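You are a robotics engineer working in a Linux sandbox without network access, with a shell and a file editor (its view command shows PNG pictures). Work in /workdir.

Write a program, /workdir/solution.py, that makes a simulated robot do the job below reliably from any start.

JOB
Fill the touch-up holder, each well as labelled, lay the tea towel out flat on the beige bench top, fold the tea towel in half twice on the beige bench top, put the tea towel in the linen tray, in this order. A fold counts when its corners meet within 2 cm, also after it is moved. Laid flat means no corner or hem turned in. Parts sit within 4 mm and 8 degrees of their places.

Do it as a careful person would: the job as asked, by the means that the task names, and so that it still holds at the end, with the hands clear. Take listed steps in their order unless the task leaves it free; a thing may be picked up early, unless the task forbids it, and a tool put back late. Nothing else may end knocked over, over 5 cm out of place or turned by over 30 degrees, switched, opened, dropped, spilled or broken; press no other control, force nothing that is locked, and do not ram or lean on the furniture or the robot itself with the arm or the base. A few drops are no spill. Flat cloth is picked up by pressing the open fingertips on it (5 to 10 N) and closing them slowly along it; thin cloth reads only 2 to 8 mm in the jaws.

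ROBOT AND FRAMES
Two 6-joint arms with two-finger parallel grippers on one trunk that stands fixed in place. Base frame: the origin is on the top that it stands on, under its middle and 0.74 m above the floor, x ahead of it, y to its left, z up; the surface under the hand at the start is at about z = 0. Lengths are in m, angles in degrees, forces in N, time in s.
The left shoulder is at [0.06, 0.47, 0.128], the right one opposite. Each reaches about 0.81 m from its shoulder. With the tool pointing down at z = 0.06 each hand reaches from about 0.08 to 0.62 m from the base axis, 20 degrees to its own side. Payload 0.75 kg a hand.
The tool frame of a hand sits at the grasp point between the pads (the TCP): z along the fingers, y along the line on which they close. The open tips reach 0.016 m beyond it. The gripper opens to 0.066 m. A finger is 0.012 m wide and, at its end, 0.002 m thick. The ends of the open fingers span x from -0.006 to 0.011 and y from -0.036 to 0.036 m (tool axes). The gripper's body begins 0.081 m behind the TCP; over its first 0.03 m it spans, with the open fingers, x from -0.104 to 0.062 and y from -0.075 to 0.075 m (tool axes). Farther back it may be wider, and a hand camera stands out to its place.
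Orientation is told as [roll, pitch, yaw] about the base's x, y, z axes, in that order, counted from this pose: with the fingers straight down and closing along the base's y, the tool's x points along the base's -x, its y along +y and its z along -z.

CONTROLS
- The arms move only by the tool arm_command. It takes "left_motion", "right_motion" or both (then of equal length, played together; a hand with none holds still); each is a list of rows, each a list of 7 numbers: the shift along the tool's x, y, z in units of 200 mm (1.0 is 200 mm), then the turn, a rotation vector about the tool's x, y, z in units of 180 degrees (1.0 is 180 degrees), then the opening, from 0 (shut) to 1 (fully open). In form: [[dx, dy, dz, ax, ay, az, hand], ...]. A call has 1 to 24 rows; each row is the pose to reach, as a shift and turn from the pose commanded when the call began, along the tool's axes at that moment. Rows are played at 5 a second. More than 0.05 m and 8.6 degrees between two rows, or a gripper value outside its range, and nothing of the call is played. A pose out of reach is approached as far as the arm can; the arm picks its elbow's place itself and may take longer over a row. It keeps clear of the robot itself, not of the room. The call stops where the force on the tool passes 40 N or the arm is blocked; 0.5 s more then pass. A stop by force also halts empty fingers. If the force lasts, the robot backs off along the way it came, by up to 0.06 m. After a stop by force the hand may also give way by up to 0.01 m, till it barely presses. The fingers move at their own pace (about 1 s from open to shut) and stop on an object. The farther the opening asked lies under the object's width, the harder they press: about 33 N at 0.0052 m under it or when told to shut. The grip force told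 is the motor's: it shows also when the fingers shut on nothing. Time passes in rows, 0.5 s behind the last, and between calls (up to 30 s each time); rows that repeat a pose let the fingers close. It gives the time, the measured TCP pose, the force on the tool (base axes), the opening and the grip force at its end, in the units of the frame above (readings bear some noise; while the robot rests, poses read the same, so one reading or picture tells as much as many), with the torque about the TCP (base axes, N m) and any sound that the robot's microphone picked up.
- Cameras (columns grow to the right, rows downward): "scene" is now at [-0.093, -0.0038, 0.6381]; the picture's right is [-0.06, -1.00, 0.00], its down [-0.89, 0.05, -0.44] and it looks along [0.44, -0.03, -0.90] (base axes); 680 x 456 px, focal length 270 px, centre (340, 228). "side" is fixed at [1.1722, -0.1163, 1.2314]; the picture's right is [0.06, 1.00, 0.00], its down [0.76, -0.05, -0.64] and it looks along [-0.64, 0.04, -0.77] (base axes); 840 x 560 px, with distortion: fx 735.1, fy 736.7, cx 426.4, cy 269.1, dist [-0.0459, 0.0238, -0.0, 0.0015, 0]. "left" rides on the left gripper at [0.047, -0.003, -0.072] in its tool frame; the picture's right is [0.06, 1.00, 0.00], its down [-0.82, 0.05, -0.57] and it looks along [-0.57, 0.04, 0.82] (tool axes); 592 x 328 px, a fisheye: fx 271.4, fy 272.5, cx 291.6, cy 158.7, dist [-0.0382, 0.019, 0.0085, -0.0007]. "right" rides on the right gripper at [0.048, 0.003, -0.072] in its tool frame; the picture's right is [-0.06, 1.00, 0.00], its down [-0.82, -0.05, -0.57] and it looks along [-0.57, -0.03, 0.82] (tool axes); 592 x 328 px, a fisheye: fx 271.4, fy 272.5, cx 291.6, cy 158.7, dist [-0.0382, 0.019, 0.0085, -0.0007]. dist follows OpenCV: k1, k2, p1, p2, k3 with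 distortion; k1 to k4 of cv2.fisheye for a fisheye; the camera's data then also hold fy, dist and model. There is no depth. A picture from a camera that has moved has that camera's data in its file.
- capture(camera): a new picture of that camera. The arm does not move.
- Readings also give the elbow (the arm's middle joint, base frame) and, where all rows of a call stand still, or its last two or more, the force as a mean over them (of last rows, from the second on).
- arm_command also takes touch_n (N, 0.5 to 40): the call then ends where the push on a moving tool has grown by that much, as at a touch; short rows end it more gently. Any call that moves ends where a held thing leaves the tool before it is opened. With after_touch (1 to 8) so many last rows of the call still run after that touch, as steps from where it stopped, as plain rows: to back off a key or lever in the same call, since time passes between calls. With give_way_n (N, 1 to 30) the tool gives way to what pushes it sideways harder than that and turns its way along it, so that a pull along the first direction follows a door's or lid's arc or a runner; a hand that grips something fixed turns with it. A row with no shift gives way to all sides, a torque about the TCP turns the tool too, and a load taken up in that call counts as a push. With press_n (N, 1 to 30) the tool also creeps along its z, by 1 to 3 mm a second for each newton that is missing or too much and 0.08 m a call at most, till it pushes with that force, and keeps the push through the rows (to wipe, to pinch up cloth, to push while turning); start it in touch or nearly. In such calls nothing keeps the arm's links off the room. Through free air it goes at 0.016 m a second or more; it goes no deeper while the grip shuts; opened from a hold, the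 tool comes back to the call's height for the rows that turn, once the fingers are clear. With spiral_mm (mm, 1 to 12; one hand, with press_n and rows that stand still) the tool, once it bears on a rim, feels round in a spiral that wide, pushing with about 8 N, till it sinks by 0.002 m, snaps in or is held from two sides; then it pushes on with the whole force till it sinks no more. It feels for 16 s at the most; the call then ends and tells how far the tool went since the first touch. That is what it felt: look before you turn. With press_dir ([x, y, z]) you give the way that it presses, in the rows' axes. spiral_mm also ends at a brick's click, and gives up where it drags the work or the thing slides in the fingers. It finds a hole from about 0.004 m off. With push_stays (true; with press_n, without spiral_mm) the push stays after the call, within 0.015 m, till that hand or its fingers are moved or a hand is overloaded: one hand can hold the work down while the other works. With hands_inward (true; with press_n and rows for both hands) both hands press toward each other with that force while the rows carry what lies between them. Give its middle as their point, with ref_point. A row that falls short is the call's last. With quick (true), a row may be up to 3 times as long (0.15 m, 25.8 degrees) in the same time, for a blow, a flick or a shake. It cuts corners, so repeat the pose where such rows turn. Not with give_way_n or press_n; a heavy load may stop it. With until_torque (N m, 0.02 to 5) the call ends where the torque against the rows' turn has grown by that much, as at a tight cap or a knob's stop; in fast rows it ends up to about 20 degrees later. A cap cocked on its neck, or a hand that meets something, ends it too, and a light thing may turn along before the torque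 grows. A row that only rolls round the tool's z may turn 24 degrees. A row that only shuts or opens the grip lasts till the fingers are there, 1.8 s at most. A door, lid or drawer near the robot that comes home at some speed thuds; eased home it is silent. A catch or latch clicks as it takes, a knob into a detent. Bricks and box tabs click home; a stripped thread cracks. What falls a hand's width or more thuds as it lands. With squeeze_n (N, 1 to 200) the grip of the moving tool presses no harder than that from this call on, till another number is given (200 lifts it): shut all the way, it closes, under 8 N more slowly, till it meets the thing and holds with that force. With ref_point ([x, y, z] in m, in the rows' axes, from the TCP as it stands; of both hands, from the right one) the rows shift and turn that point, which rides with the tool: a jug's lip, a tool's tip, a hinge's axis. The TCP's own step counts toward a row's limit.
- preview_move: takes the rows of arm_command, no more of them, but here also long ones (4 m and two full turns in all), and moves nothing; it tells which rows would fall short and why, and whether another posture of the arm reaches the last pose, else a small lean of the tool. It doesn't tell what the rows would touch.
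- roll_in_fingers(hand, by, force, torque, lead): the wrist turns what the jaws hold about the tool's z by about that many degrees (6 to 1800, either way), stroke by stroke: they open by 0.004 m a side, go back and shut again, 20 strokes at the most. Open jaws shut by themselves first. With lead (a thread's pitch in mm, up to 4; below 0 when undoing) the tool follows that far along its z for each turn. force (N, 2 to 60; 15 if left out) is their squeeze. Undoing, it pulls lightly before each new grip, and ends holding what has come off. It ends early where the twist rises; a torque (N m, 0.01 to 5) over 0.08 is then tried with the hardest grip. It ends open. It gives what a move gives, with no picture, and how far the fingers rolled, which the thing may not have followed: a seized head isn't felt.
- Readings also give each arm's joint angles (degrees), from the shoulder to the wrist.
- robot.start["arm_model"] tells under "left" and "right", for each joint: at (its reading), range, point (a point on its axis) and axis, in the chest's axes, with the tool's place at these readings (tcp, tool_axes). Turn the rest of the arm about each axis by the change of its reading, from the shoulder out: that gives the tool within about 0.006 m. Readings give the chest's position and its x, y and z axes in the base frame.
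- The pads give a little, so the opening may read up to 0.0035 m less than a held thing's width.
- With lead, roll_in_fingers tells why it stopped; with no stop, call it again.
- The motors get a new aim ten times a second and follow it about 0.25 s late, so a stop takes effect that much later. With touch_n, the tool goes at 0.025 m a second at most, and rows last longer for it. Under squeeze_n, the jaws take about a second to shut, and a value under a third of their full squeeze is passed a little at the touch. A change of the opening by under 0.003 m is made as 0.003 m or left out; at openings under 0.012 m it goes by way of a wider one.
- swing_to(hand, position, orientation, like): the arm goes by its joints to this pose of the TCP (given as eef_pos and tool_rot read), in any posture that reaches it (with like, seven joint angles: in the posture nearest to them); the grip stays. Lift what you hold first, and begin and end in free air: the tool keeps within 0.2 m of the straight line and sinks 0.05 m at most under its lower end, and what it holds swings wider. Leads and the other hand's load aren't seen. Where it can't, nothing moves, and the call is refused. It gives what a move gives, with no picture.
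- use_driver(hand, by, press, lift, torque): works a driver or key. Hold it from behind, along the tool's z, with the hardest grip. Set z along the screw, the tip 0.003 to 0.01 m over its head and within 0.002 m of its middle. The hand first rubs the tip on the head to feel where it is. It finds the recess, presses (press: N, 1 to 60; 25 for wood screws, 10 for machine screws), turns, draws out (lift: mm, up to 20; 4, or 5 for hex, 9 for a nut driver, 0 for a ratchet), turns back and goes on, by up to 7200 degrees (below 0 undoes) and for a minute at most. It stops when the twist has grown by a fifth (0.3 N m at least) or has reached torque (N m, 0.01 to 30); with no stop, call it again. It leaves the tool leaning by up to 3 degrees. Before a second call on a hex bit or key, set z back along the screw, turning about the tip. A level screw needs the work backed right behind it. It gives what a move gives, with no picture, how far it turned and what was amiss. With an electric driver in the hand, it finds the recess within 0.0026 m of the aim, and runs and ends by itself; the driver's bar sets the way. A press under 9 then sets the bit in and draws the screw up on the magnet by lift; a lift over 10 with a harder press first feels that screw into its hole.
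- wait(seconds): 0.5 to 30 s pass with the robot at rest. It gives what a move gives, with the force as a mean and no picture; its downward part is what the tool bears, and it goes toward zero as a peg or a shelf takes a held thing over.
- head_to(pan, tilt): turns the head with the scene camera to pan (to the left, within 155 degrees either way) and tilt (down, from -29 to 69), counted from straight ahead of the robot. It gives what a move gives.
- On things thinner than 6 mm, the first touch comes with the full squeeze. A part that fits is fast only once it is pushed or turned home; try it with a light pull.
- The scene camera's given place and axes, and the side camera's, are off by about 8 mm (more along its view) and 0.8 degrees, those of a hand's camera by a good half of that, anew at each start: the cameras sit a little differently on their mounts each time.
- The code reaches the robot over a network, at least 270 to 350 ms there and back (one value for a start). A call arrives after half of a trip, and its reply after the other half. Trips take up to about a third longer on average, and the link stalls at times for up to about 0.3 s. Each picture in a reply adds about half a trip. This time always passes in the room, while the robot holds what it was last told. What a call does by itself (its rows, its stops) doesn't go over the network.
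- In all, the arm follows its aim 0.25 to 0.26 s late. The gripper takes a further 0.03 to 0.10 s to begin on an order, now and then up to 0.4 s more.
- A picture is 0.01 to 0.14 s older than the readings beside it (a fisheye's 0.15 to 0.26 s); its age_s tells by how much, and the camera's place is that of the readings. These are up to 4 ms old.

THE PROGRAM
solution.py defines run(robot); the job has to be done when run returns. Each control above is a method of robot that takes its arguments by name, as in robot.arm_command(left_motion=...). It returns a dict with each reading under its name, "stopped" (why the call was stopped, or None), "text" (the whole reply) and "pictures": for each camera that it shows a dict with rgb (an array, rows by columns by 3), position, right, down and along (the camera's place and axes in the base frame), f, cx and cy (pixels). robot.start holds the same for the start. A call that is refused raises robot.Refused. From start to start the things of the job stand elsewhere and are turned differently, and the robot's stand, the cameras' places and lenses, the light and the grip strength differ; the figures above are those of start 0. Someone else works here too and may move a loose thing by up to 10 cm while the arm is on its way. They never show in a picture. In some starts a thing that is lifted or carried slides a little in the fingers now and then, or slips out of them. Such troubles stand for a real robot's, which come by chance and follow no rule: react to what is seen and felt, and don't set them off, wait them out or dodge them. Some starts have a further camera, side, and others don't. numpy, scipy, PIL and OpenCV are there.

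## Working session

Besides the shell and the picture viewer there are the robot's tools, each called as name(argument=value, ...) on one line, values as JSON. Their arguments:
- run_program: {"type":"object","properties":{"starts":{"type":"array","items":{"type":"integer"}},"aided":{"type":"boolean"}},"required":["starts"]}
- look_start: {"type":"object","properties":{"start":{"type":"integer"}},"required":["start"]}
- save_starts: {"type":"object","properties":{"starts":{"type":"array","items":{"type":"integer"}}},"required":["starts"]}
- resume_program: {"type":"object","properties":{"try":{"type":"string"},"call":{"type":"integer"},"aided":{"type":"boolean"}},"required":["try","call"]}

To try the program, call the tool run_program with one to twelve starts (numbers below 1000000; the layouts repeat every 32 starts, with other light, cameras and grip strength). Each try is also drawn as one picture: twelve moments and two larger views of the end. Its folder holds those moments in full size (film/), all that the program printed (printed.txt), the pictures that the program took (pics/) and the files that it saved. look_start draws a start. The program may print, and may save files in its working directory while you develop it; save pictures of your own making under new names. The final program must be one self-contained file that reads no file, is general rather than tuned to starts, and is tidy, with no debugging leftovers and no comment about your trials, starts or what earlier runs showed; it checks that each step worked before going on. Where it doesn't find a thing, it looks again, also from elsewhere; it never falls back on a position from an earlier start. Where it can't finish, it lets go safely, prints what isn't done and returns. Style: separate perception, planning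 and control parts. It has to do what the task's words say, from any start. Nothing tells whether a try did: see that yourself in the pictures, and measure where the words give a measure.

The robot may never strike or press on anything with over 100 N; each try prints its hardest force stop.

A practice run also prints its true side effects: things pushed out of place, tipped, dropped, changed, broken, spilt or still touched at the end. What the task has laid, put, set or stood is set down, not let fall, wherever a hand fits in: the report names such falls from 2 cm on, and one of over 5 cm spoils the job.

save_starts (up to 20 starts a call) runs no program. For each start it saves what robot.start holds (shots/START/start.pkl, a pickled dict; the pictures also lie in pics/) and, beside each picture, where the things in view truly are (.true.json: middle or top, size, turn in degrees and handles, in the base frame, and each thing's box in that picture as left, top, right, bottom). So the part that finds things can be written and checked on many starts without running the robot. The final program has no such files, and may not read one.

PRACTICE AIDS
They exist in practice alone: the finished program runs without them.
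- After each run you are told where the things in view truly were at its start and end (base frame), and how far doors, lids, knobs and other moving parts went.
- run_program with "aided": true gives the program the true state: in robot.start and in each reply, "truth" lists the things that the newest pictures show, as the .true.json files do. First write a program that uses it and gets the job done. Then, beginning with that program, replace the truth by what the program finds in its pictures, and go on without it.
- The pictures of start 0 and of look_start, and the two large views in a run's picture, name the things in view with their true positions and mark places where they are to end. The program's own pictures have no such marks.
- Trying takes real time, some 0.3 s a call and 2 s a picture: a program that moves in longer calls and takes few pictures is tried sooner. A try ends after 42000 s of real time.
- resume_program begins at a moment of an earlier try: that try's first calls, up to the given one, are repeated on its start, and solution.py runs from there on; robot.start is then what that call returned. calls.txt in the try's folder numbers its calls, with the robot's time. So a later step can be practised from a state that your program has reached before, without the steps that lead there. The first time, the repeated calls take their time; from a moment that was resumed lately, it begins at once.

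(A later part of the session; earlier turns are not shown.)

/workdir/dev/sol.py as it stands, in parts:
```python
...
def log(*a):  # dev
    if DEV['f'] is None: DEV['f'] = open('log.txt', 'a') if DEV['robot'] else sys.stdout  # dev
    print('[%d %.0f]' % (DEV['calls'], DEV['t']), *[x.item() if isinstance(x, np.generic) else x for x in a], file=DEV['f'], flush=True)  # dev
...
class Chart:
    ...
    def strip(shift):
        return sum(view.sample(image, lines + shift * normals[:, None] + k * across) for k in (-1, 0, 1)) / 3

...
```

run_program(starts=[32,33,34,36,37,38,39,40,41,43,52,54], aided=true)

```text
start 32: the program ran to its end; ended at 1182 s after 672 calls; force stops 0; side effects: none; picture: runs/082_start32/film.png
truly, at the start (base frame, m): cleaner bottle middle [0.035, 0.133, 0.053], turned -175.0 degrees; swab tube middle [0.122, 0.154, 0.043], turned -133.0 degrees; cavity paint pot middle [0.221, 0.215, 0.03], turned 92.0 degrees; primer pot middle [0.304, 0.379, 0.03], turned -76.0 degrees; thinner bottle middle [0.389, 0.181, 0.04], turned 47.0 degrees; polish jar middle [0.181, 0.385, 0.028], turned 116.0 degrees; grease pot middle [0.268, 0.461, 0.028], turned -78.0 degrees; brush tube middle [0.024, 0.278, 0.043], turned 170.0 degrees; sanding paste pot middle [0.326, 0.313, 0.028], turned -26.0 degrees; tea towel middle [0.434, -0.061, 0.021], its own corners [[0.446, -0.108, 0.002], [0.314, -0.132, 0.01], [0.495, 0.01, 0.03], [0.559, -0.116, 0.001]], 22% lying open; beige bench top top [0.26, -0.02, 0.0], turned 90.0 degrees; tray top [0.41, -0.415, 0.004], turned 90.0 degrees; touch-up holder middle [0.475, 0.32, 0.016], turned 90.0 degrees
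truly, at the end (base frame, m): cleaner bottle middle [0.408, 0.259, 0.059], turned -150.0 degrees; swab tube middle [0.407, 0.32, 0.049], turned -78.0 degrees; cavity paint pot middle [0.409, 0.379, 0.036], turned 135.0 degrees; primer pot middle [0.469, 0.26, 0.036], turned -82.0 degrees; thinner bottle middle [0.468, 0.32, 0.046], turned 38.0 degrees; polish jar middle [0.468, 0.381, 0.034], turned 139.0 degrees; grease pot middle [0.531, 0.26, 0.034], turned -99.0 degrees; brush tube middle [0.529, 0.32, 0.049], turned -106.0 degrees; sanding paste pot middle [0.53, 0.379, 0.034], turned -6.0 degrees; tea towel middle [0.317, 0.113, 0.025], its own corners [[0.326, 0.224, 0.001], [0.349, 0.159, 0.004], [0.351, 0.139, 0.001], [0.267, 0.102, 0.001]], 17% lying open; beige bench top top [0.26, -0.02, 0.0], turned 90.0 degrees; tray top [0.41, -0.415, 0.004], turned 90.0 degrees; linen tray middle [0.41, -0.415, 0.015], turned 90.0 degrees; touch-up holder middle [0.474, 0.32, 0.016], turned 90.0 degrees
Stopped, as cap. Not done: laying the towel flat and folding it, folding the towel again, putting the towel in the tray.

start 33: the program ran to its end; ended at 1207 s after 616 calls; force stops 0; side effects: none; picture: runs/082_start33/film.png
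truly, at the start (base frame, m): cleaner bottle middle [0.158, 0.025, 0.053], turned -20.0 degrees; swab tube middle [0.302, 0.436, 0.043], turned -116.0 degrees; cavity paint pot middle [0.189, 0.243, 0.03], turned -140.0 degrees; primer pot middle [0.376, 0.397, 0.03], turned -157.0 degrees; thinner bottle middle [0.1, 0.2, 0.04], turned -73.0 degrees; polish jar middle [0.222, 0.158, 0.028], turned 37.0 degrees; grease pot middle [0.351, 0.324, 0.028], turned 8.0 degrees; brush tube middle [0.161, 0.152, 0.043], turned -79.0 degrees; sanding paste pot middle [0.178, 0.322, 0.028], turned -154.0 degrees; tea towel middle [0.381, -0.07, 0.023], its own corners [[0.383, -0.117, 0.001], [0.267, -0.142, 0.011], [0.434, -0.037, 0.022], [0.501, -0.119, 0.001]], 22% lying open; beige bench top top [0.26, -0.07, 0.0], turned 90.0 degrees; tray top [0.41, -0.465, 0.004], turned 90.0 degrees; touch-up holder middle [0.475, 0.27, 0.016], turned 90.0 degrees
truly, at the end (base frame, m): cleaner bottle middle [0.409, 0.21, 0.059], turned 11.0 degrees; swab tube middle [0.409, 0.269, 0.049], turned -138.0 degrees; cavity paint pot middle [0.409, 0.329, 0.036], turned -102.0 degrees; primer pot middle [0.469, 0.211, 0.036], turned -156.0 degrees; thinner bottle middle [0.47, 0.269, 0.046], turned -37.0 degrees; polish jar middle [0.471, 0.329, 0.034], turned 50.0 degrees; grease pot middle [0.531, 0.21, 0.034], turned 35.0 degrees; brush tube middle [0.53, 0.271, 0.049], turned -30.0 degrees; sanding paste pot middle [0.531, 0.33, 0.034], turned -119.0 degrees; tea towel middle [0.227, -0.089, 0.001], its own corners [[0.088, -0.301, 0.003], [0.374, -0.296, 0.004], [0.367, 0.126, 0.001], [0.079, 0.113, 0.001]], 98% lying open; beige bench top top [0.26, -0.07, 0.0], turned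 90.0 degrees; tray top [0.41, -0.465, 0.004], turned 90.0 degrees; linen tray middle [0.41, -0.465, 0.015], turned 90.0 degrees; steel parts dish middle [0.12, 0.76, 0.191], turned 90.0 degrees; touch-up holder middle [0.475, 0.27, 0.016], turned 90.0 degrees
Stopped, as cap. Not done: laying the towel flat and folding it, folding the towel again, putting the towel in the tray.

start 34: the program ran to its end; ended at 1225 s after 705 calls; force stops 0; side effects: none; picture: runs/082_start34/film.png
truly, at the start (base frame, m): cleaner bottle middle [0.193, 0.06, 0.053], turned -90.0 degrees; swab tube middle [0.182, 0.135, 0.043], turned -122.0 degrees; cavity paint pot middle [0.179, 0.342, 0.03], turned 178.0 degrees; primer pot middle [0.212, 0.27, 0.03], turned -30.0 degrees; thinner bottle middle [0.328, 0.12, 0.04], turned 62.0 degrees; polish jar middle [0.098, 0.262, 0.028], turned -127.0 degrees; grease pot middle [0.365, 0.402, 0.028], turned -123.0 degrees; brush tube middle [0.093, 0.329, 0.043], turned 162.0 degrees; sanding paste pot middle [0.027, 0.192, 0.028], turned 155.0 degrees; tea towel middle [0.38, -0.105, 0.023], its own corners [[0.368, -0.131, 0.001], [0.259, -0.165, 0.023], [0.376, -0.051, 0.001], [0.447, -0.143, 0.018]], 22% lying open; beige bench top top [0.26, -0.07, 0.0], turned 90.0 degrees; tray top [0.41, -0.465, 0.004], turned 90.0 degrees; touch-up holder middle [0.475, 0.27, 0.016], turned 90.0 degrees
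truly, at the end (base frame, m): cleaner bottle middle [0.408, 0.21, 0.059], turned -64.0 degrees; swab tube middle [0.408, 0.27, 0.049], turned -81.0 degrees; cavity paint pot middle [0.409, 0.33, 0.036], turned -156.0 degrees; primer pot middle [0.469, 0.21, 0.036], turned -10.0 degrees; thinner bottle middle [0.47, 0.269, 0.046], turned 69.0 degrees; polish jar middle [0.471, 0.329, 0.034], turned -29.0 degrees; grease pot middle [0.531, 0.211, 0.034], turned -139.0 degrees; brush tube middle [0.53, 0.27, 0.049], turned -142.0 degrees; sanding paste pot middle [0.53, 0.33, 0.034], turned -122.0 degrees; tea towel middle [0.4, -0.461, 0.007], its own corners [[0.5, -0.393, 0.011], [0.506, -0.396, 0.009], [0.502, -0.388, 0.007], [0.498, -0.391, 0.005]], 27% lying open; beige bench top top [0.26, -0.07, 0.0], turned 90.0 degrees; tray top [0.41, -0.465, 0.004], turned 90.0 degrees; linen tray middle [0.41, -0.465, 0.015], turned 90.0 degrees; touch-up holder middle [0.475, 0.27, 0.016], turned 90.0 degrees; steel parts dish middle [0.12, 0.76, 0.191], turned 90.0 degrees
Done: the holder is filled, and the towel lies folded twice in the tray.

start 36: the program ran to its end; ended at 1243 s after 708 calls; force stops 0; side effects: none; picture: runs/082_start36/film.png
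truly, at the start (base frame, m): cleaner bottle middle [0.008, 0.17, 0.053], turned 158.0 degrees; swab tube middle [0.282, 0.316, 0.043], turned -105.0 degrees; cavity paint pot middle [0.232, 0.186, 0.03], turned 63.0 degrees; primer pot middle [0.127, 0.177, 0.03], turned 26.0 degrees; thinner bottle middle [0.001, 0.243, 0.04], turned -125.0 degrees; polish jar middle [0.157, 0.246, 0.028], turned -24.0 degrees; grease pot middle [0.183, 0.332, 0.028], turned 124.0 degrees; brush tube middle [0.287, 0.401, 0.043], turned -156.0 degrees; sanding paste pot middle [0.252, 0.121, 0.028], turned 142.0 degrees; tea towel middle [0.357, -0.031, 0.021], its own corners [[0.348, -0.075, 0.001], [0.274, -0.137, 0.011], [0.374, 0.029, 0.001], [0.479, -0.057, 0.004]], 25% lying open; beige bench top top [0.21, -0.02, 0.0], turned 90.0 degrees; tray top [0.36, -0.415, 0.004], turned 90.0 degrees; touch-up holder middle [0.425, 0.32, 0.016], turned 90.0 degrees
truly, at the end (base frame, m): cleaner bottle middle [0.36, 0.259, 0.059], turned -146.0 degrees; swab tube middle [0.359, 0.32, 0.049], turned -97.0 degrees; cavity paint pot middle [0.36, 0.38, 0.036], turned 106.0 degrees; primer pot middle [0.419, 0.26, 0.036], turned 72.0 degrees; thinner bottle middle [0.419, 0.32, 0.046], turned -61.0 degrees; polish jar middle [0.419, 0.38, 0.034], turned 30.0 degrees; grease pot middle [0.48, 0.26, 0.034], turned 146.0 degrees; brush tube middle [0.48, 0.32, 0.049], turned -159.0 degrees; sanding paste pot middle [0.482, 0.379, 0.034], turned -169.0 degrees; tea towel middle [0.226, 0.013, 0.006], its own corners [[0.383, -0.077, 0.001], [0.196, -0.233, 0.011], [0.38, 0.114, 0.001], [0.141, 0.253, 0.003]], 59% lying open; beige bench top top [0.21, -0.02, 0.0], turned 90.0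 degrees; tray top [0.36, -0.415, 0.004], turned 90.0 degrees; linen tray middle [0.36, -0.415, 0.015], turned 90.0 degrees; touch-up holder middle [0.425, 0.32, 0.016], turned 90.0 degrees; steel parts dish middle [0.07, 0.81, 0.191], turned 90.0 degrees
Stopped, as cap. Not done: laying the towel flat and folding it, folding the towel again, putting the towel in the tray.

start 37: the program ran to its end; ended at 1594 s after 884 calls; force stops 0; side effects: none; picture: runs/082_start37/film.png
truly, at the start (base frame, m): cleaner bottle middle [0.265, 0.239, 0.053], turned -168.0 degrees; swab tube middle [0.37, 0.133, 0.043], turned -118.0 degrees; cavity paint pot middle [0.185, 0.39, 0.03], turned -130.0 degrees; primer pot middle [0.161, 0.203, 0.03], turned 80.0 degrees; thinner bottle middle [0.29, 0.44, 0.04], turned 102.0 degrees; polish jar middle [0.396, 0.464, 0.028], turned 33.0 degrees; grease pot middle [0.107, 0.23, 0.028], turned 76.0 degrees; brush tube middle [0.179, -0.008, 0.043], turned 44.0 degrees; sanding paste pot middle [0.322, 0.331, 0.028], turned -79.0 degrees; tea towel middle [0.433, -0.066, 0.023], its own corners [[0.423, -0.116, 0.001], [0.322, -0.143, 0.014], [0.436, -0.033, 0.001], [0.556, -0.102, 0.005]], 24% lying open; beige bench top top [0.26, -0.07, 0.0], turned 90.0 degrees; tray top [0.41, -0.465, 0.004], turned 90.0 degrees; touch-up holder middle [0.475, 0.27, 0.016], turned 90.0 degrees
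truly, at the end (base frame, m): cleaner bottle middle [0.41, 0.211, 0.059], turned -167.0 degrees; swab tube middle [0.409, 0.27, 0.049], turned -101.0 degrees; cavity paint pot middle [0.412, 0.329, 0.036], turned -143.0 degrees; primer pot middle [0.471, 0.21, 0.036], turned 116.0 degrees; thinner bottle middle [0.47, 0.27, 0.046], turned 59.0 degrees; polish jar middle [0.473, 0.329, 0.034], turned 13.0 degrees; grease pot middle [0.532, 0.209, 0.034], turned 114.0 degrees; brush tube middle [0.533, 0.27, 0.049], turned 97.0 degrees; sanding paste pot middle [0.534, 0.329, 0.034], turned -69.0 degrees; tea towel middle [0.267, -0.066, 0.004], its own corners [[0.193, -0.326, 0.002], [0.419, -0.148, 0.015], [0.175, 0.183, 0.004], [0.392, 0.024, 0.001]], 60% lying open; beige bench top top [0.26, -0.07, 0.0], turned 90.0 degrees; tray top [0.41, -0.465, 0.004], turned 90.0 degrees; linen tray middle [0.41, -0.465, 0.015], turned 90.0 degrees; steel parts dish middle [0.12, 0.76, 0.191], turned 90.0 degrees; touch-up holder middle [0.477, 0.27, 0.016], turned 90.0 degrees
Stopped, as cap. Not done: laying the towel flat and folding it, folding the towel again, putting the towel in the tray.

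start 38: the program ran to its end; ended at 1147 s after 661 calls; force stops 0; side effects: none; picture: runs/082_start38/film.png
truly, at the start (base frame, m): cleaner bottle middle [0.166, 0.2, 0.053], turned 84.0 degrees; swab tube middle [0.026, 0.322, 0.043], turned -158.0 degrees; cavity paint pot middle [0.213, 0.382, 0.03], turned 27.0 degrees; primer pot middle [0.274, 0.161, 0.03], turned 171.0 degrees; thinner bottle middle [0.231, 0.074, 0.04], turned -110.0 degrees; polish jar middle [0.317, 0.379, 0.028], turned 93.0 degrees; grease pot middle [0.115, 0.053, 0.028], turned 139.0 degrees; brush tube middle [0.086, 0.175, 0.043], turned 164.0 degrees; sanding paste pot middle [0.102, -0.012, 0.028], turned -157.0 degrees; tea towel middle [0.348, -0.09, 0.021], its own corners [[0.335, -0.162, 0.001], [0.218, -0.16, 0.018], [0.372, -0.019, 0.001], [0.457, -0.139, 0.005]], 25% lying open; beige bench top top [0.21, -0.12, 0.0], turned 90.0 degrees; tray top [0.36, -0.515, 0.004], turned 90.0 degrees; touch-up holder middle [0.425, 0.22, 0.016], turned 90.0 degrees; linen tray middle [0.36, -0.515, 0.015], turned 90.0 degrees
truly, at the end (base frame, m): cleaner bottle middle [0.358, 0.161, 0.059], turned 107.0 degrees; swab tube middle [0.359, 0.22, 0.049], turned -96.0 degrees; cavity paint pot middle [0.359, 0.28, 0.036], turned 24.0 degrees; primer pot middle [0.419, 0.161, 0.036], turned -174.0 degrees; thinner bottle middle [0.419, 0.22, 0.046], turned -98.0 degrees; polish jar middle [0.42, 0.279, 0.034], turned 85.0 degrees; grease pot middle [0.48, 0.16, 0.034], turned -175.0 degrees; brush tube middle [0.48, 0.22, 0.049], turned -152.0 degrees; sanding paste pot middle [0.48, 0.281, 0.034], turned -126.0 degrees; tea towel middle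 [0.356, -0.517, 0.008], its own corners [[0.459, -0.447, 0.016], [0.46, -0.449, 0.01], [0.459, -0.454, 0.008], [0.454, -0.448, 0.005]], 26% lying open; beige bench top top [0.21, -0.12, 0.0], turned 90.0 degrees; tray top [0.36, -0.515, 0.004], turned 90.0 degrees; linen tray middle [0.36, -0.515, 0.015], turned 90.0 degrees; steel parts dish middle [0.07, 0.71, 0.191], turned 90.0 degrees; touch-up holder middle [0.425, 0.22, 0.016], turned 90.0 degrees
Done: the holder is filled, and the towel lies folded twice in the tray.

start 39: the program ran to its end; ended at 1172 s after 634 calls; force stops 0; side effects: none; picture: runs/082_start39/film.png
truly, at the start (base frame, m): cleaner bottle middle [0.293, 0.388, 0.053], turned -68.0 degrees; swab tube middle [0.101, 0.235, 0.043], turned 93.0 degrees; cavity paint pot middle [0.083, 0.155, 0.03], turned -70.0 degrees; primer pot middle [0.203, 0.013, 0.03], turned -70.0 degrees; thinner bottle middle [0.215, 0.396, 0.04], turned -59.0 degrees; polish jar middle [0.25, 0.205, 0.028], turned 74.0 degrees; grease pot middle [0.235, 0.129, 0.028], turned 59.0 degrees; brush tube middle [0.244, 0.271, 0.043], turned 21.0 degrees; sanding paste pot middle [0.325, 0.039, 0.028], turned -9.0 degrees; tea towel middle [0.472, -0.05, 0.021], its own corners [[0.459, -0.111, 0.001], [0.347, -0.127, 0.012], [0.517, 0.038, 0.001], [0.585, -0.092, 0.008]], 26% lying open; beige bench top top [0.26, -0.07, 0.0], turned 90.0 degrees; tray top [0.41, -0.465, 0.004], turned 90.0 degrees; touch-up holder middle [0.475, 0.27, 0.016], turned 90.0 degrees; linen tray middle [0.41, -0.465, 0.015], turned 90.0 degrees
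truly, at the end (base frame, m): cleaner bottle middle [0.408, 0.21, 0.059], turned -95.0 degrees; swab tube middle [0.408, 0.27, 0.049], turned 141.0 degrees; cavity paint pot middle [0.408, 0.33, 0.036], turned -8.0 degrees; primer pot middle [0.47, 0.209, 0.036], turned -29.0 degrees; thinner bottle middle [0.469, 0.271, 0.046], turned -80.0 degrees; polish jar middle [0.472, 0.329, 0.034], turned 109.0 degrees; grease pot middle [0.531, 0.209, 0.034], turned 93.0 degrees; brush tube middle [0.53, 0.27, 0.049], turned 53.0 degrees; sanding paste pot middle [0.532, 0.329, 0.034], turned 33.0 degrees; tea towel middle [0.239, -0.076, 0.001], its own corners [[0.394, -0.281, 0.001], [0.121, -0.275, 0.001], [0.084, 0.127, 0.002], [0.369, 0.136, 0.011]], 99% lying open; beige bench top top [0.26, -0.07, 0.0], turned 90.0 degrees; tray top [0.41, -0.465, 0.004], turned 90.0 degrees; linen tray middle [0.41, -0.465, 0.015], turned 90.0 degrees; steel parts dish middle [0.12, 0.76, 0.191], turned 90.0 degrees; touch-up holder middle [0.475, 0.27, 0.016], turned 90.0 degrees
Stopped, as cap. Not done: laying the towel flat and folding it, folding the towel again, putting the towel in the tray.

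start 40: the program ran to its end; ended at 1299 s after 718 calls; force stops 0; side effects: none; picture: runs/082_start40/film.png
truly, at the start (base frame, m): cleaner bottle middle [0.243, 0.323, 0.053], turned -36.0 degrees; swab tube middle [0.128, 0.139, 0.043], turned 99.0 degrees; cavity paint pot middle [0.117, 0.065, 0.03], turned 96.0 degrees; primer pot middle [0.285, 0.392, 0.03], turned -152.0 degrees; thinner bottle middle [0.264, 0.249, 0.04], turned -107.0 degrees; polish jar middle [0.044, 0.3, 0.028], turned -55.0 degrees; grease pot middle [0.206, 0.132, 0.028], turned 176.0 degrees; brush tube middle [0.19, 0.264, 0.043], turned -178.0 degrees; sanding paste pot middle [0.122, 0.195, 0.028], turned 120.0 degrees; tea towel middle [0.323, -0.058, 0.024], its own corners [[0.309, -0.084, 0.001], [0.191, -0.098, 0.014], [0.359, 0.021, 0.001], [0.413, -0.126, 0.001]], 21% lying open; beige bench top top [0.21, -0.12, 0.0], turned 90.0 degrees; tray top [0.36, -0.515, 0.004], turned 90.0 degrees; touch-up holder middle [0.425, 0.22, 0.016], turned 90.0 degrees
truly, at the end (base frame, m): cleaner bottle middle [0.36, 0.159, 0.059], turned -43.0 degrees; swab tube middle [0.359, 0.22, 0.049], turned 137.0 degrees; cavity paint pot middle [0.358, 0.28, 0.036], turned 145.0 degrees; primer pot middle [0.419, 0.161, 0.036], turned 156.0 degrees; thinner bottle middle [0.419, 0.22, 0.046], turned -114.0 degrees; polish jar middle [0.421, 0.279, 0.034], turned 12.0 degrees; grease pot middle [0.48, 0.161, 0.034], turned -162.0 degrees; brush tube middle [0.48, 0.221, 0.049], turned -132.0 degrees; sanding paste pot middle [0.48, 0.279, 0.034], turned 173.0 degrees; tea towel middle [0.359, -0.511, 0.008], its own corners [[0.461, -0.439, 0.007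], [0.462, -0.44, 0.009], [0.453, -0.439, 0.005], [0.463, -0.449, 0.007]], 26% lying open; beige bench top top [0.21, -0.12, 0.0], turned 90.0 degrees; tray top [0.36, -0.515, 0.004], turned 90.0 degrees; linen tray middle [0.36, -0.515, 0.015], turned 90.0 degrees; steel parts dish middle [0.07, 0.71, 0.191], turned 90.0 degrees; touch-up holder middle [0.425, 0.22, 0.016], turned 90.0 degrees
Done: the holder is filled, and the towel lies folded twice in the tray.

start 41: the program ran to its end; ended at 408 s after 249 calls; force stops 0; side effects: none; picture: runs/082_start41/film.png
truly, at the start (base frame, m): cleaner bottle middle [0.091, 0.073, 0.053], turned 141.0 degrees; swab tube middle [0.074, 0.334, 0.043], turned 128.0 degrees; cavity paint pot middle [0.425, 0.112, 0.03], turned -153.0 degrees; primer pot middle [0.296, -0.014, 0.03], turned -115.0 degrees; thinner bottle middle [0.224, 0.413, 0.04], turned 46.0 degrees; polish jar middle [0.047, 0.162, 0.028], turned 143.0 degrees; grease pot middle [0.152, 0.224, 0.028], turned 68.0 degrees; brush tube middle [0.258, 0.205, 0.043], turned 160.0 degrees; sanding paste pot middle [0.225, 0.356, 0.028], turned 80.0 degrees; tea towel middle [0.454, -0.046, 0.021], its own corners [[0.408, -0.074, 0.001], [0.323, -0.093, 0.008], [0.502, 0.012, 0.001], [0.548, -0.118, 0.001]], 24% lying open; beige bench top top [0.26, -0.07, 0.0], turned 90.0 degrees; tray top [0.41, -0.465, 0.004], turned 90.0 degrees; touch-up holder middle [0.475, 0.27, 0.016], turned 90.0 degrees
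truly, at the end (base frame, m): cleaner bottle middle [0.408, 0.211, 0.059], turned -170.0 degrees; swab tube middle [0.409, 0.27, 0.049], turned 101.0 degrees; cavity paint pot middle [0.417, 0.321, 0.049], turned -134.0 degrees; primer pot middle [0.471, 0.209, 0.036], turned -34.0 degrees; thinner bottle middle [0.469, 0.27, 0.046], turned 8.0 degrees; polish jar middle [0.469, 0.33, 0.034], turned -145.0 degrees; grease pot middle [0.531, 0.211, 0.034], turned 107.0 degrees; brush tube middle [0.529, 0.27, 0.049], turned -170.0 degrees; sanding paste pot middle [0.531, 0.33, 0.034], turned 107.0 degrees; tea towel middle [0.454, -0.046, 0.021], its own corners [[0.408, -0.074, 0.001], [0.323, -0.093, 0.008], [0.502, 0.012, 0.001], [0.548, -0.118, 0.001]], 24% lying open; beige bench top top [0.26, -0.07, 0.0], turned 90.0 degrees; tray top [0.41, -0.465, 0.004], turned 90.0 degrees; linen tray middle [0.41, -0.465, 0.015], turned 90.0 degrees; steel parts dish middle [0.12, 0.76, 0.191], turned 90.0 degrees; touch-up holder middle [0.475, 0.27, 0.016], turned 90.0 degrees
Stopped, as a container was not found or could not be set in its well. Not done: setting the cavity paint pot in its well, laying the towel flat and folding it, folding the towel again, putting the towel in the tray.

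start 43: the program ran to its end; ended at 1396 s after 788 calls; force stops 0; side effects: none; picture: runs/082_start43/film.png
truly, at the start (base frame, m): cleaner bottle middle [0.226, 0.046, 0.053], turned -74.0 degrees; swab tube middle [0.318, 0.048, 0.043], turned -103.0 degrees; cavity paint pot middle [0.371, 0.443, 0.03], turned 55.0 degrees; primer pot middle [0.212, 0.264, 0.03], turned 75.0 degrees; thinner bottle middle [0.102, 0.218, 0.04], turned 26.0 degrees; polish jar middle [0.222, 0.116, 0.028], turned -90.0 degrees; grease pot middle [0.267, 0.311, 0.028], turned 8.0 degrees; brush tube middle [0.328, 0.34, 0.043], turned 47.0 degrees; sanding paste pot middle [0.053, 0.324, 0.028], turned -57.0 degrees; tea towel middle [0.39, -0.061, 0.024], its own corners [[0.363, -0.093, 0.001], [0.305, -0.163, 0.017], [0.39, 0.015, 0.001], [0.512, -0.039, 0.002]], 22% lying open; beige bench top top [0.26, -0.07, 0.0], turned 90.0 degrees; tray top [0.41, -0.465, 0.004], turned 90.0 degrees; touch-up holder middle [0.475, 0.27, 0.016], turned 90.0 degrees
truly, at the end (base frame, m): cleaner bottle middle [0.41, 0.21, 0.059], turned -54.0 degrees; swab tube middle [0.408, 0.27, 0.049], turned -74.0 degrees; cavity paint pot middle [0.408, 0.33, 0.036], turned 37.0 degrees; primer pot middle [0.469, 0.211, 0.036], turned 96.0 degrees; thinner bottle middle [0.47, 0.27, 0.046], turned 60.0 degrees; polish jar middle [0.471, 0.329, 0.034], turned -44.0 degrees; grease pot middle [0.531, 0.21, 0.034], turned -3.0 degrees; brush tube middle [0.53, 0.27, 0.049], turned 50.0 degrees; sanding paste pot middle [0.531, 0.329, 0.034], turned 19.0 degrees; tea towel middle [0.411, -0.473, 0.008], its own corners [[0.512, -0.408, 0.005], [0.518, -0.417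, 0.006], [0.518, -0.41, 0.007], [0.521, -0.416, 0.008]], 26% lying open; beige bench top top [0.26, -0.07, 0.0], turned 90.0 degrees; tray top [0.41, -0.465, 0.004], turned 90.0 degrees; linen tray middle [0.41, -0.465, 0.015], turned 90.0 degrees; touch-up holder middle [0.475, 0.27, 0.016], turned 90.0 degrees
Done: the holder is filled, and the towel lies folded twice in the tray.

start 52: the program ran to its end; ended at 1104 s after 653 calls; force stops 0; side effects: none; picture: runs/082_start52/film.png
truly, at the start (base frame, m): cleaner bottle middle [0.229, 0.176, 0.053], turned 149.0 degrees; swab tube middle [0.251, 0.392, 0.043], turned 112.0 degrees; cavity paint pot middle [0.315, 0.199, 0.03], turned 28.0 degrees; primer pot middle [0.125, 0.118, 0.03], turned -12.0 degrees; thinner bottle middle [0.325, 0.019, 0.04], turned 84.0 degrees; polish jar middle [0.235, 0.291, 0.028], turned -87.0 degrees; grease pot middle [0.252, 0.096, 0.028], turned -82.0 degrees; brush tube middle [0.162, 0.262, 0.043], turned -3.0 degrees; sanding paste pot middle [0.224, -0.067, 0.028], turned -47.0 degrees; tea towel middle [0.412, -0.126, 0.024], its own corners [[0.411, -0.148, 0.001], [0.327, -0.228, 0.012], [0.433, -0.075, 0.001], [0.529, -0.139, 0.001]], 22% lying open; beige bench top top [0.26, -0.12, 0.0], turned 90.0 degrees; tray top [0.41, -0.515, 0.004], turned 90.0 degrees; touch-up holder middle [0.475, 0.22, 0.016], turned 90.0 degrees; linen tray middle [0.41, -0.515, 0.015], turned 90.0 degrees
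truly, at the end (base frame, m): cleaner bottle middle [0.409, 0.16, 0.059], turned 157.0 degrees; swab tube middle [0.408, 0.22, 0.049], turned 99.0 degrees; cavity paint pot middle [0.41, 0.279, 0.036], turned 37.0 degrees; primer pot middle [0.469, 0.161, 0.036], turned 30.0 degrees; thinner bottle middle [0.47, 0.219, 0.046], turned 93.0 degrees; polish jar middle [0.47, 0.28, 0.034], turned -77.0 degrees; grease pot middle [0.531, 0.16, 0.034], turned -83.0 degrees; brush tube middle [0.532, 0.219, 0.049], turned 31.0 degrees; sanding paste pot middle [0.53, 0.279, 0.034], turned 4.0 degrees; tea towel middle [0.403, -0.514, 0.008], its own corners [[0.504, -0.444, 0.009], [0.503, -0.445, 0.014], [0.499, -0.44, 0.005], [0.506, -0.448, 0.008]], 26% lying open; beige bench top top [0.26, -0.12, 0.0], turned 90.0 degrees; tray top [0.41, -0.515, 0.004], turned 90.0 degrees; linen tray middle [0.41, -0.515, 0.015], turned 90.0 degrees; steel parts dish middle [0.12, 0.71, 0.191], turned 90.0 degrees; touch-up holder middle [0.475, 0.22, 0.016], turned 90.0 degrees; cross-head screwdriver middle [0.04, 0.852, 0.184], turned -175.0 degrees
Done: the holder is filled, and the towel lies folded twice in the tray.

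start 54: the program ran to its end; ended at 1457 s after 824 calls; force stops 0; side effects: none; picture: runs/082_start54/film.png
truly, at the start (base frame, m): cleaner bottle middle [0.315, 0.308, 0.053], turned 142.0 degrees; swab tube middle [0.332, 0.387, 0.043], turned 175.0 degrees; cavity paint pot middle [0.183, 0.333, 0.03], turned 35.0 degrees; primer pot middle [0.173, 0.235, 0.03], turned -60.0 degrees; thinner bottle middle [0.266, 0.44, 0.04], turned 174.0 degrees; polish jar middle [0.232, 0.149, 0.028], turned 36.0 degrees; grease pot middle [0.355, 0.454, 0.028], turned 56.0 degrees; brush tube middle [0.051, 0.164, 0.043], turned -69.0 degrees; sanding paste pot middle [0.304, 0.091, 0.028], turned 62.0 degrees; tea towel middle [0.339, -0.054, 0.026], its own corners [[0.329, -0.081, 0.001], [0.229, -0.118, 0.013], [0.335, 0.022, 0.001], [0.467, -0.094, 0.006]], 19% lying open; beige bench top top [0.26, -0.07, 0.0], turned 90.0 degrees; tray top [0.41, -0.465, 0.004], turned 90.0 degrees; touch-up holder middle [0.475, 0.27, 0.016], turned 90.0 degrees
truly, at the end (base frame, m): cleaner bottle middle [0.408, 0.211, 0.059], turned 127.0 degrees; swab tube middle [0.408, 0.271, 0.049], turned -169.0 degrees; cavity paint pot middle [0.409, 0.33, 0.036], turned 58.0 degrees; primer pot middle [0.469, 0.211, 0.036], turned -30.0 degrees; thinner bottle middle [0.469, 0.27, 0.046], turned 146.0 degrees; polish jar middle [0.471, 0.33, 0.034], turned 78.0 degrees; grease pot middle [0.53, 0.211, 0.034], turned -10.0 degrees; brush tube middle [0.53, 0.27, 0.049], turned -7.0 degrees; sanding paste pot middle [0.531, 0.329, 0.034], turned 103.0 degrees; tea towel middle [0.301, -0.021, 0.004], its own corners [[0.491, 0.048, 0.009],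 [0.499, 0.044, 0.001], [0.104, 0.047, 0.001], [0.116, 0.05, 0.009]], 47% lying open; beige bench top top [0.26, -0.07, 0.0], turned 90.0 degrees; tray top [0.41, -0.465, 0.004], turned 90.0 degrees; linen tray middle [0.41, -0.465, 0.015], turned 90.0 degrees; steel parts dish middle [0.12, 0.76, 0.191], turned 90.0 degrees; touch-up holder middle [0.475, 0.27, 0.016], turned 90.0 degrees
Stopped, as cap. Not done: folding the towel again, putting the towel in the tray.
```

```bash
cd /workdir; cat > dev/tl.py <<'E'
import sys,re,glob
for d in sorted(glob.glob('/workdir/runs/'+sys.argv[1])):
    out=[]
    for l in open(d+'/log.txt'):
        m=re.match(r'\[(\d+) (\d+)\] +(.*)',l)
        if not m: continue
        c,t,s=m.groups()
        if s.startswith('FILLED'): out.append('F@'+t)
        elif s.startswith('STEP'): out.append('\n   [%s %s] f%s open %s:'%(c,t,s.split()[2],(re.findall(r'open ([\d.]+)',s)+['?'])[0]))
        elif s.startswith('TAKE'): out.append('%s%s%.1f'%('T' if 'press=6' in s or '7.5' in s or '0.044' in s else 'E',s.split()[1][0],float(re.search(r'\) gap ([\d.e-]+)',s)[1])*1000))
        elif s.startswith('CAUGHT'): out.append('C'+re.search(r'span ([\d.]+)',s)[1][1:])
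        elif s.startswith('MISSED'): out.append('miss')
        elif s.startswith('TROUBLE'): out.append('!'+s[8:50])
        elif s.startswith('down'): out.append('diag')
        elif s.startswith('hems'): out.append('H'+','.join(re.findall(r'\(-?[\d.]+, (-?1),',s)))
        elif s.startswith('laid'): out.append('laid')
        elif s.startswith('short'): out.append(re.sub(r'[ .]+',' ',s[6:]).replace(' angles ',''))
        elif s.startswith('smoothed'): out.append('smooth')
        elif s.startswith('SHUT'): out.append(s)
        elif s.startswith(('strip','packet')): out.append(s.split()[0]+' '+re.search(r'01 .* 13 \d+',s)[0] if 'TRUE' in s else s)
        elif s.startswith(('DONE','CRASH')): out.append(s+'@'+t)
    print(d.split('/')[-1],' '.join(out))
E
python3 dev/tl.py '082*' | cut -c1-210
```

```text
Traceback (most recent call last):
  File "/workdir/dev/tl.py", line 10, in <module>
    elif s.startswith('TAKE'): out.append('%s%s%.1f'%('T' if 'press=6' in s or '7.5' in s or '0.044' in s else 'E',s.split()[1][0],float(re.search(r'\) gap ([\d.e-]+)',s)[1])*1000))
                                                                                                                                         ~~~~~~~~~~~~~~~~~~~~~~~~~~~~~~~~~^^^
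TypeError: 'NoneType' object is not subscriptable
```

```bash
cd /workdir && sed -i "s/elif s.startswith('TAKE'):/elif s.startswith('TAKE') and 'Pinch' in s:/" dev/tl.py; python3 dev/tl.py '082*' | cut -c1-210
```

```text
082_start32 diag diag diag diag diag diag diag diag diag F@362 
   [227 362] f0 open 0.22: H Er3.0 C.341 miss miss C.463 !the towel slipped out of the fingers 
   [306 500] f0 open 0.35: H El3.0 C.438 C.452 diag 
   [365 620] f0 open 0.5: H1 Tl0.0 Tl3.3 !the towel's corner is not where it was 
   [393 678] f0 open 0.45: H !the towel's corner is not where it was 
   [398 690] f0 open 0.45: H Er2.6 miss C.406 miss miss miss !the hanging towel's corner could not be ta 
   [484 838] f0 open 0.22: H El3.0 C.344 miss C.445 diag 
   [555 960] f0 open 0.61: H Er2.2 miss C.404 miss miss miss !the hanging towel's corner could not be ta 
   [642 1105] f0 open 0.17: H El4.1 C.296 !the towel slipped out of the fingers
082_start33 diag diag diag diag diag diag diag diag diag F@384 
   [237 384] f0 open 0.22: H Er14.3 C.334 !the towel slipped out of the fingers 
   [275 471] f0 open 0.25: H El3.0 C.373 C.426 diag 
   [333 585] f0 open 0.58: H1 Tl2.0 Tr2.5 laid 
   [377 670] f0 open 0.97: [ 8 10 20 20 ][135 115 118 97 ] [ 8 10 20 20 ][135 115 118 97 ] H-1,1 Tl2.2 Tr3.5 laid 
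   [423 771] f0 open 0.96: [16 12 13 46 ][133 110 112 95 ] [16 12 13 46 ][133 110 112 95 ] H1,-1 Tl2.7 Tr2.7 laid 
   [472 876] f0 open 0.97: [17 12 21 40 ][141 109 114 118 ] [17 12 21 40 ][141 109 114 118 ] H-1,1 Tl2.7 Tr2.5 laid 
   [525 991] f0 open 0.98: [21 12 14 19 ][121 105 117 105 ] [21 12 14 19 ][121 105 117 105 ] H1,-1 Tl2.5 Tr2.5 laid 
   [570 1088] f0 open 1.0: [14 9 17 23 ][126 106 108 109 ] [14 9 17 23 ][126 106 108 109 ] H-1,1 Tl2.5 Tr3.0 laid
082_start34 !the polish jar is not where it was {'name' diag diag diag diag diag diag diag diag diag F@379 
   [235 379] f0 open 0.22: H Er2.9 miss C.302 C.437 diag 
   [309 505] f0 open 0.56: H1 Tl3.1 Tr2.6 laid 
   [347 575] f0 open 0.73: H-1,1 Tl2.9 Tr2.1 laid 
   [391 659] f0 open 0.85: [17 59 20 54 ][102 124 95 107 ] [17 59 20 54 ][102 124 95 107 ] H1,-1 Tl2.6 Tr2.6 laid 
   [434 746] f0 open 0.98: [11 13 21 12 ][109 100 106 108 ] smooth [13 13 13 6 ][111 96 107 115 ] SHUT [0.0026, 0.0026] 
   [503 865] f1 open 0.52: 
   [522 906] f1 open 0.51: strip 01 5 32 12 03 416 12 422 02 427 13 411 SHUT [0.0026, 0.0029] !the fold's line was not pinched through al 
   [586 1002] f1 open 0.5: 
   [599 1033] f1 open 0.51: strip 01 12 32 12 03 410 12 432 02 421 13 421 SHUT [0.0036, 0.0034] 
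   [659 1133] f2 open 0.27: packet 01 4 32 12 03 18 12 9 02 9 13 19 
   [672 1157] f2 open 0.27: packet 01 3 32 12 03 18 12 8 02 9 13 19 
   [701 1216] f2 open 0.27: packet 01 7 32 5 03 7 12 9 02 7 13 10 DONE@1225
082_start36 diag diag diag diag diag diag diag diag diag F@379 
   [238 379] f0 open 0.25: H Er3.7 C.320 miss C.441 diag 
   [308 504] f0 open 0.56: H1 Tl3.7 !the towel's corner is not where it was 
   [325 540] f0 open 0.56: H1 Tl3.1 !the towel's corner is not where it was 
   [342 576] f0 open 0.56: H1 Tl4.7 Tr2.2 laid 
   [383 658] f0 open 0.74: H-1,1 Er0.0 Er2.8 miss miss C.408 miss C.431 diag 
   [483 833] f0 open 0.59: H1,1 Tl1.9 Tr7.7 laid 
   [520 912] f0 open 0.5: H Er2.5 C.434 miss miss C.474 diag 
   [604 1061] f0 open 0.54: H Er2.5 C.405 C.404 miss miss C.434 diag
082_start37 diag !the polish jar is not where it was {'name' diag diag diag !the arm was stopped on its way {'name': 'c diag diag diag diag diag F@425 
   [258 425] f0 open 0.24: H Er5.8 C.356 C.451 diag 
   [318 537] f0 open 0.56: H1 Tl2.6 Tr3.7 laid 
   [363 626] f0 open 0.85: [ 2 57 12 47 ][ 97 106 118 114 ] [ 2 57 12 47 ][ 97 106 118 114 ] H-1,1 Tl2.6 Tr2.1 laid 
   [414 741] f0 open 0.99: [16 11 7 5 ][107 114 95 102 ] [16 11 7 5 ][107 114 95 102 ] SHUT [0.0026, 0.0026] 
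   [467 832] f1 open 0.51: 
   [486 875] f1 open 0.51: strip 01 18 32 6 03 423 12 412 02 418 13 418 SHUT [0.0024, 0.003] !the fold's line was not pinched through al 
   [557 988] f1 open 0.5: 
   [570 1020] f1 open 0.51: strip 01 17 32 6 03 422 12 421 02 425 13 420 SHUT [0.0022, 0.0064] !the fold's line was not pinched through al 
   [615 1096] f1 open 0.49: 
   [628 1127] f1 open 0.51: strip 01 17 32 6 03 423 12 421 02 425 13 420 SHUT [0.0026, 0.003] !the fold's line was not pinched through al 
   [699 1239] f1 open 0.49: 
   [712 1271] f1 open 0.52: strip 01 16 32 7 03 422 12 422 02 424 13 420 SHUT [0.0024, 0.0034] !the fold's line was not pinched through al 
   [748 1336] f1 open 0.5: 
   [761 1367] f1 open 0.5: strip 01 16 32 6 03 406 12 405 02 408 13 404 SHUT [0.0051, 0.0035] 
   [822 1471] f2 open 0.29: H Er2.2 C.270 C.433 diag
082_start38 diag diag diag diag diag diag diag diag diag F@352 
   [226 352] f0 open 0.25: H Er3.0 C.338 miss C.420 miss C.449 diag 
   [328 519] f0 open 0.57: H1 Tl4.2 Tr2.7 laid 
   [371 601] f0 open 0.84: H-1,1 Tl0.0 Tl2.3 Tr2.3 laid 
   [425 709] f0 open 0.98: [31 16 15 13 ][104 122 106 94 ] [31 16 15 13 ][104 122 106 94 ] H1,-1 Tl2.3 Tr2.3 laid 
   [473 805] f0 open 0.99: [18 7 24 17 ][102 109 113 109 ] smooth [18 9 9 11 ][105 110 104 109 ] SHUT [0.0027, 0.0023] 
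   [542 927] f1 open 0.52: 
   [561 967] f1 open 0.51: strip 01 6 32 6 03 410 12 411 02 412 13 409 SHUT [0.0057, 0.0034] 
   [613 1054] f2 open 0.26: packet 01 8 32 22 03 23 12 9 02 14 13 20 
   [627 1080] f2 open 0.27: packet 01 6 32 23 03 22 12 9 02 13 13 20 
   [657 1138] f2 open 0.26: packet 01 6 32 8 03 12 12 5 02 11 13 8 DONE@1147
082_start39 diag diag diag diag diag diag diag diag diag F@380 
   [236 380] f0 open 0.26: H Er4.8 C.300 C.448 diag 
   [292 482] f0 open 0.56: H Er2.8 C.394 C.417 C.437 diag 
   [371 626] f0 open 0.55: H1,1 Tl3.6 Tr3.6 laid 
   [411 708] f0 open 0.7: H1,-1 Tl2.4 Tr2.8 laid 
   [454 790] f0 open 0.83: H-1,1 Tl2.4 Tr2.4 laid 
   [493 867] f0 open 0.99: [33 18 3 12 ][108 137 107 99 ] [33 18 3 12 ][108 137 107 99 ] H1,-1 Tl2.8 Tr2.4 laid 
   [536 959] f0 open 0.98: [24 18 21 19 ][104 136 109 114 ] [24 18 21 19 ][104 136 109 114 ] H1,-1 Tl2.4 Tr2.4 laid 
   [589 1063] f0 open 0.97: [24 19 46 25 ][107 136 113 162 ] [24 19 46 25 ][107 136 113 162 ] H-1,1 Tl2.4 Tr2.4 laid
082_start40 diag diag diag diag diag diag diag diag diag F@369 
   [226 369] f0 open 0.21: H Er6.6 miss C.333 miss miss C.419 C.429 diag 
   [347 599] f0 open 0.54: H Er2.9 miss miss C.418 C.432 diag 
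   [430 746] f0 open 0.59: H1 Tl2.6 Tr3.7 laid 
   [473 840] f0 open 0.86: H-1,1 Tl2.0 Tr3.1 laid 
   [514 927] f0 open 0.98: [20 16 11 16 ][107 117 101 110 ] [20 16 11 16 ][107 117 101 110 ] SHUT [0.0031, 0.0029] 
   [565 1019] f1 open 0.52: 
   [584 1060] f1 open 0.51: strip 01 5 32 3 03 416 12 417 02 414 13 419 SHUT [0.0051, 0.0055] 
   [670 1202] f2 open 0.27: packet 01 4 32 20 03 15 12 21 02 21 13 19 
   [684 1229] f2 open 0.27: packet 01 4 32 21 03 15 12 21 02 22 13 19 
   [714 1288] f2 open 0.26: packet 01 2 32 14 03 10 12 10 02 8 13 9 DONE@1298
082_start41 diag diag diag !the cavity paint pot is not in the fingers diag diag diag diag diag !there is no room to take the cavity paint  !there is no room to take the cavity paint  !there is no room to take 
082_start43 diag diag diag diag diag diag diag diag diag diag F@377 
   [243 377] f0 open 0.22: H Er6.5 C.337 miss miss miss !the hanging towel's corner could not be ta 
   [316 495] f0 open 0.17: H El3.3 miss C.385 C.419 C.427 diag 
   [407 647] f0 open 0.57: H1 Tl2.5 Tr2.6 laid 
   [446 730] f0 open 0.85: H-1,1 Tl2.3 Tr2.0 laid 
   [489 812] f0 open 0.95: [24 40 10 20 ][114 101 96 103 ] [24 40 10 20 ][114 101 96 103 ] H1,-1 Tl2.7 Tr2.0 laid 
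   [532 907] f0 open 0.97: [11 16 28 12 ][115 93 110 113 ] [11 16 28 12 ][115 93 110 113 ] H-1,1 Tl2.9 Tr2.3 laid 
   [578 1015] f0 open 0.97: [20 13 15 13 ][114 109 107 117 ] smooth [18 11 4 12 ][112 108 103 112 ] SHUT [0.0064, 0.0025] 
   [642 1139] f1 open 0.51: 
   [661 1178] f1 open 0.52: strip 01 4 32 4 03 431 12 428 02 430 13 428 SHUT [0.0066, 0.003] 
   [742 1307] f2 open 0.26: packet 01 19 32 3 03 16 12 11 02 17 13 14 
   [755 1330] f2 open 0.26: packet 01 19 32 4 03 15 12 11 02 17 13 14 
   [784 1387] f2 open 0.26: packet 01 11 32 7 03 12 12 7 02 7 13 4 DONE@1396
082_start52 diag diag diag diag diag diag diag diag diag F@356 
   [233 356] f0 open 0.22: H Er3.8 C.331 miss C.463 diag 
   [307 493] f0 open 0.6: H1 Tl2.4 Tr4.2 laid 
   [346 564] f0 open 0.76: H-1,1 Tl2.2 Tr2.2 laid 
   [389 644] f0 open 0.95: H1,-1,-1 Tl2.4 Tr2.5 laid 
   [430 716] f0 open 1.0: [17 11 17 12 ][118 111 110 101 ] smooth [16 14 10 7 ][116 117 112 104 ] SHUT [0.0025, 0.0027] 
   [499 829] f1 open 0.51: 
   [518 869] f1 open 0.51: strip 01 6 32 5 03 411 12 415 02 413 13 414 SHUT [0.0087, 0.0038] 
   [606 1012] f2 open 0.26: packet 01 8 32 19 03 8 12 17 02 19 13 14 
   [620 1038] f2 open 0.27: packet 01 8 32 19 03 8 12 17 02 19 13 14 
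   [649 1094] f2 open 0.26: packet 01 5 32 11 03 5 12 11 02 8 13 7 DONE@1103
082_start54 diag diag diag diag diag diag diag diag diag F@359 
   [231 359] f0 open 0.19: H Er3.4 C.334 miss C.410 C.431 diag 
   [324 528] f0 open 0.54: H1 Tl3.4 Tr0.9 Tr4.3 laid 
   [380 640] f0 open 0.73: H1,-1,1 Tl3.7 Tr2.8 laid 
   [420 718] f0 open 0.78: H-1,1 Tl0.0 Tl2.8 Tr2.2 laid 
   [472 817] f0 open 0.97: H1,-1,-1 Tl2.2 Tr1.5 laid 
   [511 895] f0 open 0.99: [15 7 18 5 ][107 113 112 113 ] smooth [14 12 6 4 ][106 111 105 116 ] SHUT [0.0025, 0.0025] 
   [576 1003] f1 open 0.51: 
   [595 1043] f1 open 0.51: strip 01 25 32 13 03 421 12 419 02 431 13 409 SHUT [0.0019, 0.0028] !the fold's line was not pinched through al 
   [636 1115] f1 open 0.46: 
   [649 1146] f1 open 0.48: strip 01 14 32 13 03 399 12 405 02 409 13 396 SHUT [0.0025, 0.0028] !the fold's line was not pinched through al 
   [678 1197] f1 open 0.48: 
   [691 1228] f1 open 0.49: strip 01 14 32 15 03 395 12 404 02 407 13 391 SHUT [0.0025, 0.0037] !the fold's line was not pinched through al 
   [753 1320] f1 open 0.47: 
   [766 1351] f1 open 0.47: strip 01 12 32 16 03 374 12 395 02 387 13 382 SHUT [0.0028, 0.0028] !the fold's line was not pinched through al 
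   [812 1427] f1 open 0.46:
```

```bash
cd /workdir && sed -i "s/elif s.startswith('down'):/elif s.startswith('down TRUE') or s=='down':/" dev/tl.py; for s in 32 33 36 40 43; do echo == $s; grep -h "LOWEST\|catch miss\|CAUGHT\|MISSED\|drape eye" runs/082_start$s/log.txt | python3 -c "
import sys,re
o=''
for l in sys.stdin:
    l=re.sub(r' +',' ',l).replace('[ ','[').replace('.]',']').replace('. ',' ')
    if 'drape eye' in l: o+='v'
    elif 'LOWEST' in l: o+=' m%s e%s'%(re.search(r'miss (\d+)',l)[1],re.search(r'true (\[.*?\])',l)[1])
    elif 'catch miss' in l: o+=' c'+l.split('miss')[1].strip()
    else: print(l.split()[0],o,re.sub(r'holder.*','',l.split(']',1)[1].strip()).replace('corner in tool','')); o=''
"; done
```

```text
== 32
[250 vvv m1 e[2 2 2] c[4 2 1] CAUGHT left 0.0019 span 0.341  [7 1 4] 
[266 vvvvv MISSED
[278 vvvvv MISSED
[293 vvv m3 e[11 -11 -3] c[-1 0 2] CAUGHT right 0.0011 span 0.463  [23 -7 -24] 
[332 vvvv m1 e[1 3 -2] c[0 1 2] CAUGHT right 0.0015 span 0.438  [13 -4 -8] 
[349 vv m1 e[0 -7 2] c[-1 1 1] CAUGHT left 0.0019 span 0.452  [-1 1 -2] 
[419 vvv m18 e[6 18 -1]v m15 e[-1 9 -17]v m15 e[3 10 -3] MISSED
[434 vvv m2 e[1 2 1] c[-0 0 2] CAUGHT left 0.0019 span 0.406  [27 6 -1] 
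[450 vvvvv MISSED
[462 vvvvv MISSED
[474 vvvvv MISSED
[508 vvv m2 e[1 7 -0] c[8 -3 2] CAUGHT right 0.0015 span 0.344  [13 -3 1] 
[524 vvvvv m22 e[21 30 -16] MISSED
[539 vv m8 e[-7 -18 -5]v m7 e[-6 -18 -12] c[-1 1 2] CAUGHT left 0.0019 span 0.445  [41 6 23] 
[577 vv m0 e[8 27 -4] c[-0 1 2] MISSED
[592 vvv m2 e[4 6 -2] c[-2 1 2] CAUGHT left 0.0019 span 0.404  [-1 2 -14] 
[608 vvvvv MISSED
[620 vvvvv MISSED
[632 vvvvv MISSED
[665 vvv m0 e[4 2 -2] c[6 -3 4] CAUGHT right 0.0019 span 0.296  [20 -2 -23] 
== 33
[264 vvv m1 e[8 -4 0] c[3 3 3] CAUGHT left 0.001 span 0.334  [-6 2 -24] 
[298 vvv m0 e[5 5 -5] c[0 -1 2] CAUGHT right 0.002 span 0.373  [30 -3 -2] 
[317 vvv m4 e[2 -11 -1] c[-0 1 2] CAUGHT left 0.0015 span 0.426  [24 3 -3] 
== 36
[261 vvv m1 e[14 8 -14] c[4 2 3] CAUGHT left 0.0015 span 0.320  [28 6 -11] 
[279 vv m0 e[7 10 -0] c[-3 -0 1] MISSED
[292 vv m2 e[8 11 0] c[0 0 2] CAUGHT right 0.0109 span 0.441  [24 -1 3] 
[411 vvv m9 e[7 -3 -23]vv MISSED
[423 vvv m10 e[7 4 -24]vv MISSED
[438 vvv m0 e[7 21 -19] c[-2 2 3] CAUGHT left 0.0015 span 0.408  [45 -5 -40] 
[454 vvvvv MISSED
[467 vv m1 e[4 -4 -3] c[-1 -3 1] CAUGHT right 0.0047 span 0.431  [18 -2 -35] 
[541 vv m4 e[14 25 -16] c[-1 1 2] CAUGHT left 0.0087 span 0.434  [27 12 -13] 
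[559 vv m0 e[5 -1 -2] c[-1 -3 2] MISSED
[573 vv m5 e[-7 56 -2] c[-4 -2 3] MISSED
[588 vvv m0 e[4 10 -2] c[-0 -1 2] CAUGHT right 0.0019 span 0.474  [35 -5 19] 
[627 vvv m2 e[11 9 -15] c[-1 2 2] CAUGHT left 0.004 span 0.405  [25 4 -2] 
[644 vv m3 e[7 -9 -6] c[-5 -1 2] CAUGHT right 0.0015 span 0.404  [31 -10 -20] 
[664 vvv m2 e[8 5 -14] c[-6 2 2] MISSED
[680 vvv m1 e[8 11 -15] c[-5 3 2] MISSED
[693 vv m4 e[8 11 -13] c[-6 2 2] CAUGHT left 0.004 span 0.434  [41 -1 -40] 
== 40
[250 vvv m1 e[-4 1 -2] c[4 1 3] MISSED
[265 vvv m1 e[-4 -1 -5] c[-1 1 1] CAUGHT left 0.0066 span 0.333  [25 4 3] 
[281 vvvvv MISSED
[297 vvv m7 e[-2 -26 -5] c[-1 -1 1] MISSED
[312 vvv m4 e[-0 2 -3] c[-0 -1 2] CAUGHT right 0.0015 span 0.419  [20 -1 -14] 
[331 vvv m1 e[-5 -2 -2] c[-1 1 2] CAUGHT left 0.0018 span 0.429  [23 -6 -7] 
[368 vvvv m11 e[-5 -7 -15]v MISSED
[380 vvvvv m8 e[-3 -6 -3] MISSED
[397 vvvv m2 e[-2 -1 -3] c[1 2 1] CAUGHT left 0.0018 span 0.418  [32 1 -4] 
[414 vv m1 e[4 -9 -4] c[0 -0 2] CAUGHT right 0.0018 span 0.432  [24 -0 -12] 
== 43
[266 vvv m0 e[-3 -4 -1] c[-0 1 1] CAUGHT left 0.0016 span 0.337  [22 -3 11] 
[282 vvvvv MISSED
[294 vvvvv MISSED
[306 vvvvv MISSED
[336 vvv m20 e[-0 -3 -5]v m18 e[-11 3 -22]v m9 e[0 -11 -6] MISSED
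[351 vvv m3 e[-8 -2 -9] c[0 0 1] CAUGHT right 0.0018 span 0.385  [37 9 -2] 
[372 vvvv m1 e[-3 -3 -4] c[-1 0 2] CAUGHT left 0.0019 span 0.419  [23 -1 9] 
[391 vvv m1 e[-4 3 -4] c[-1 -2 2] CAUGHT right 0.0013 span 0.427  [8 4 -2] 
```

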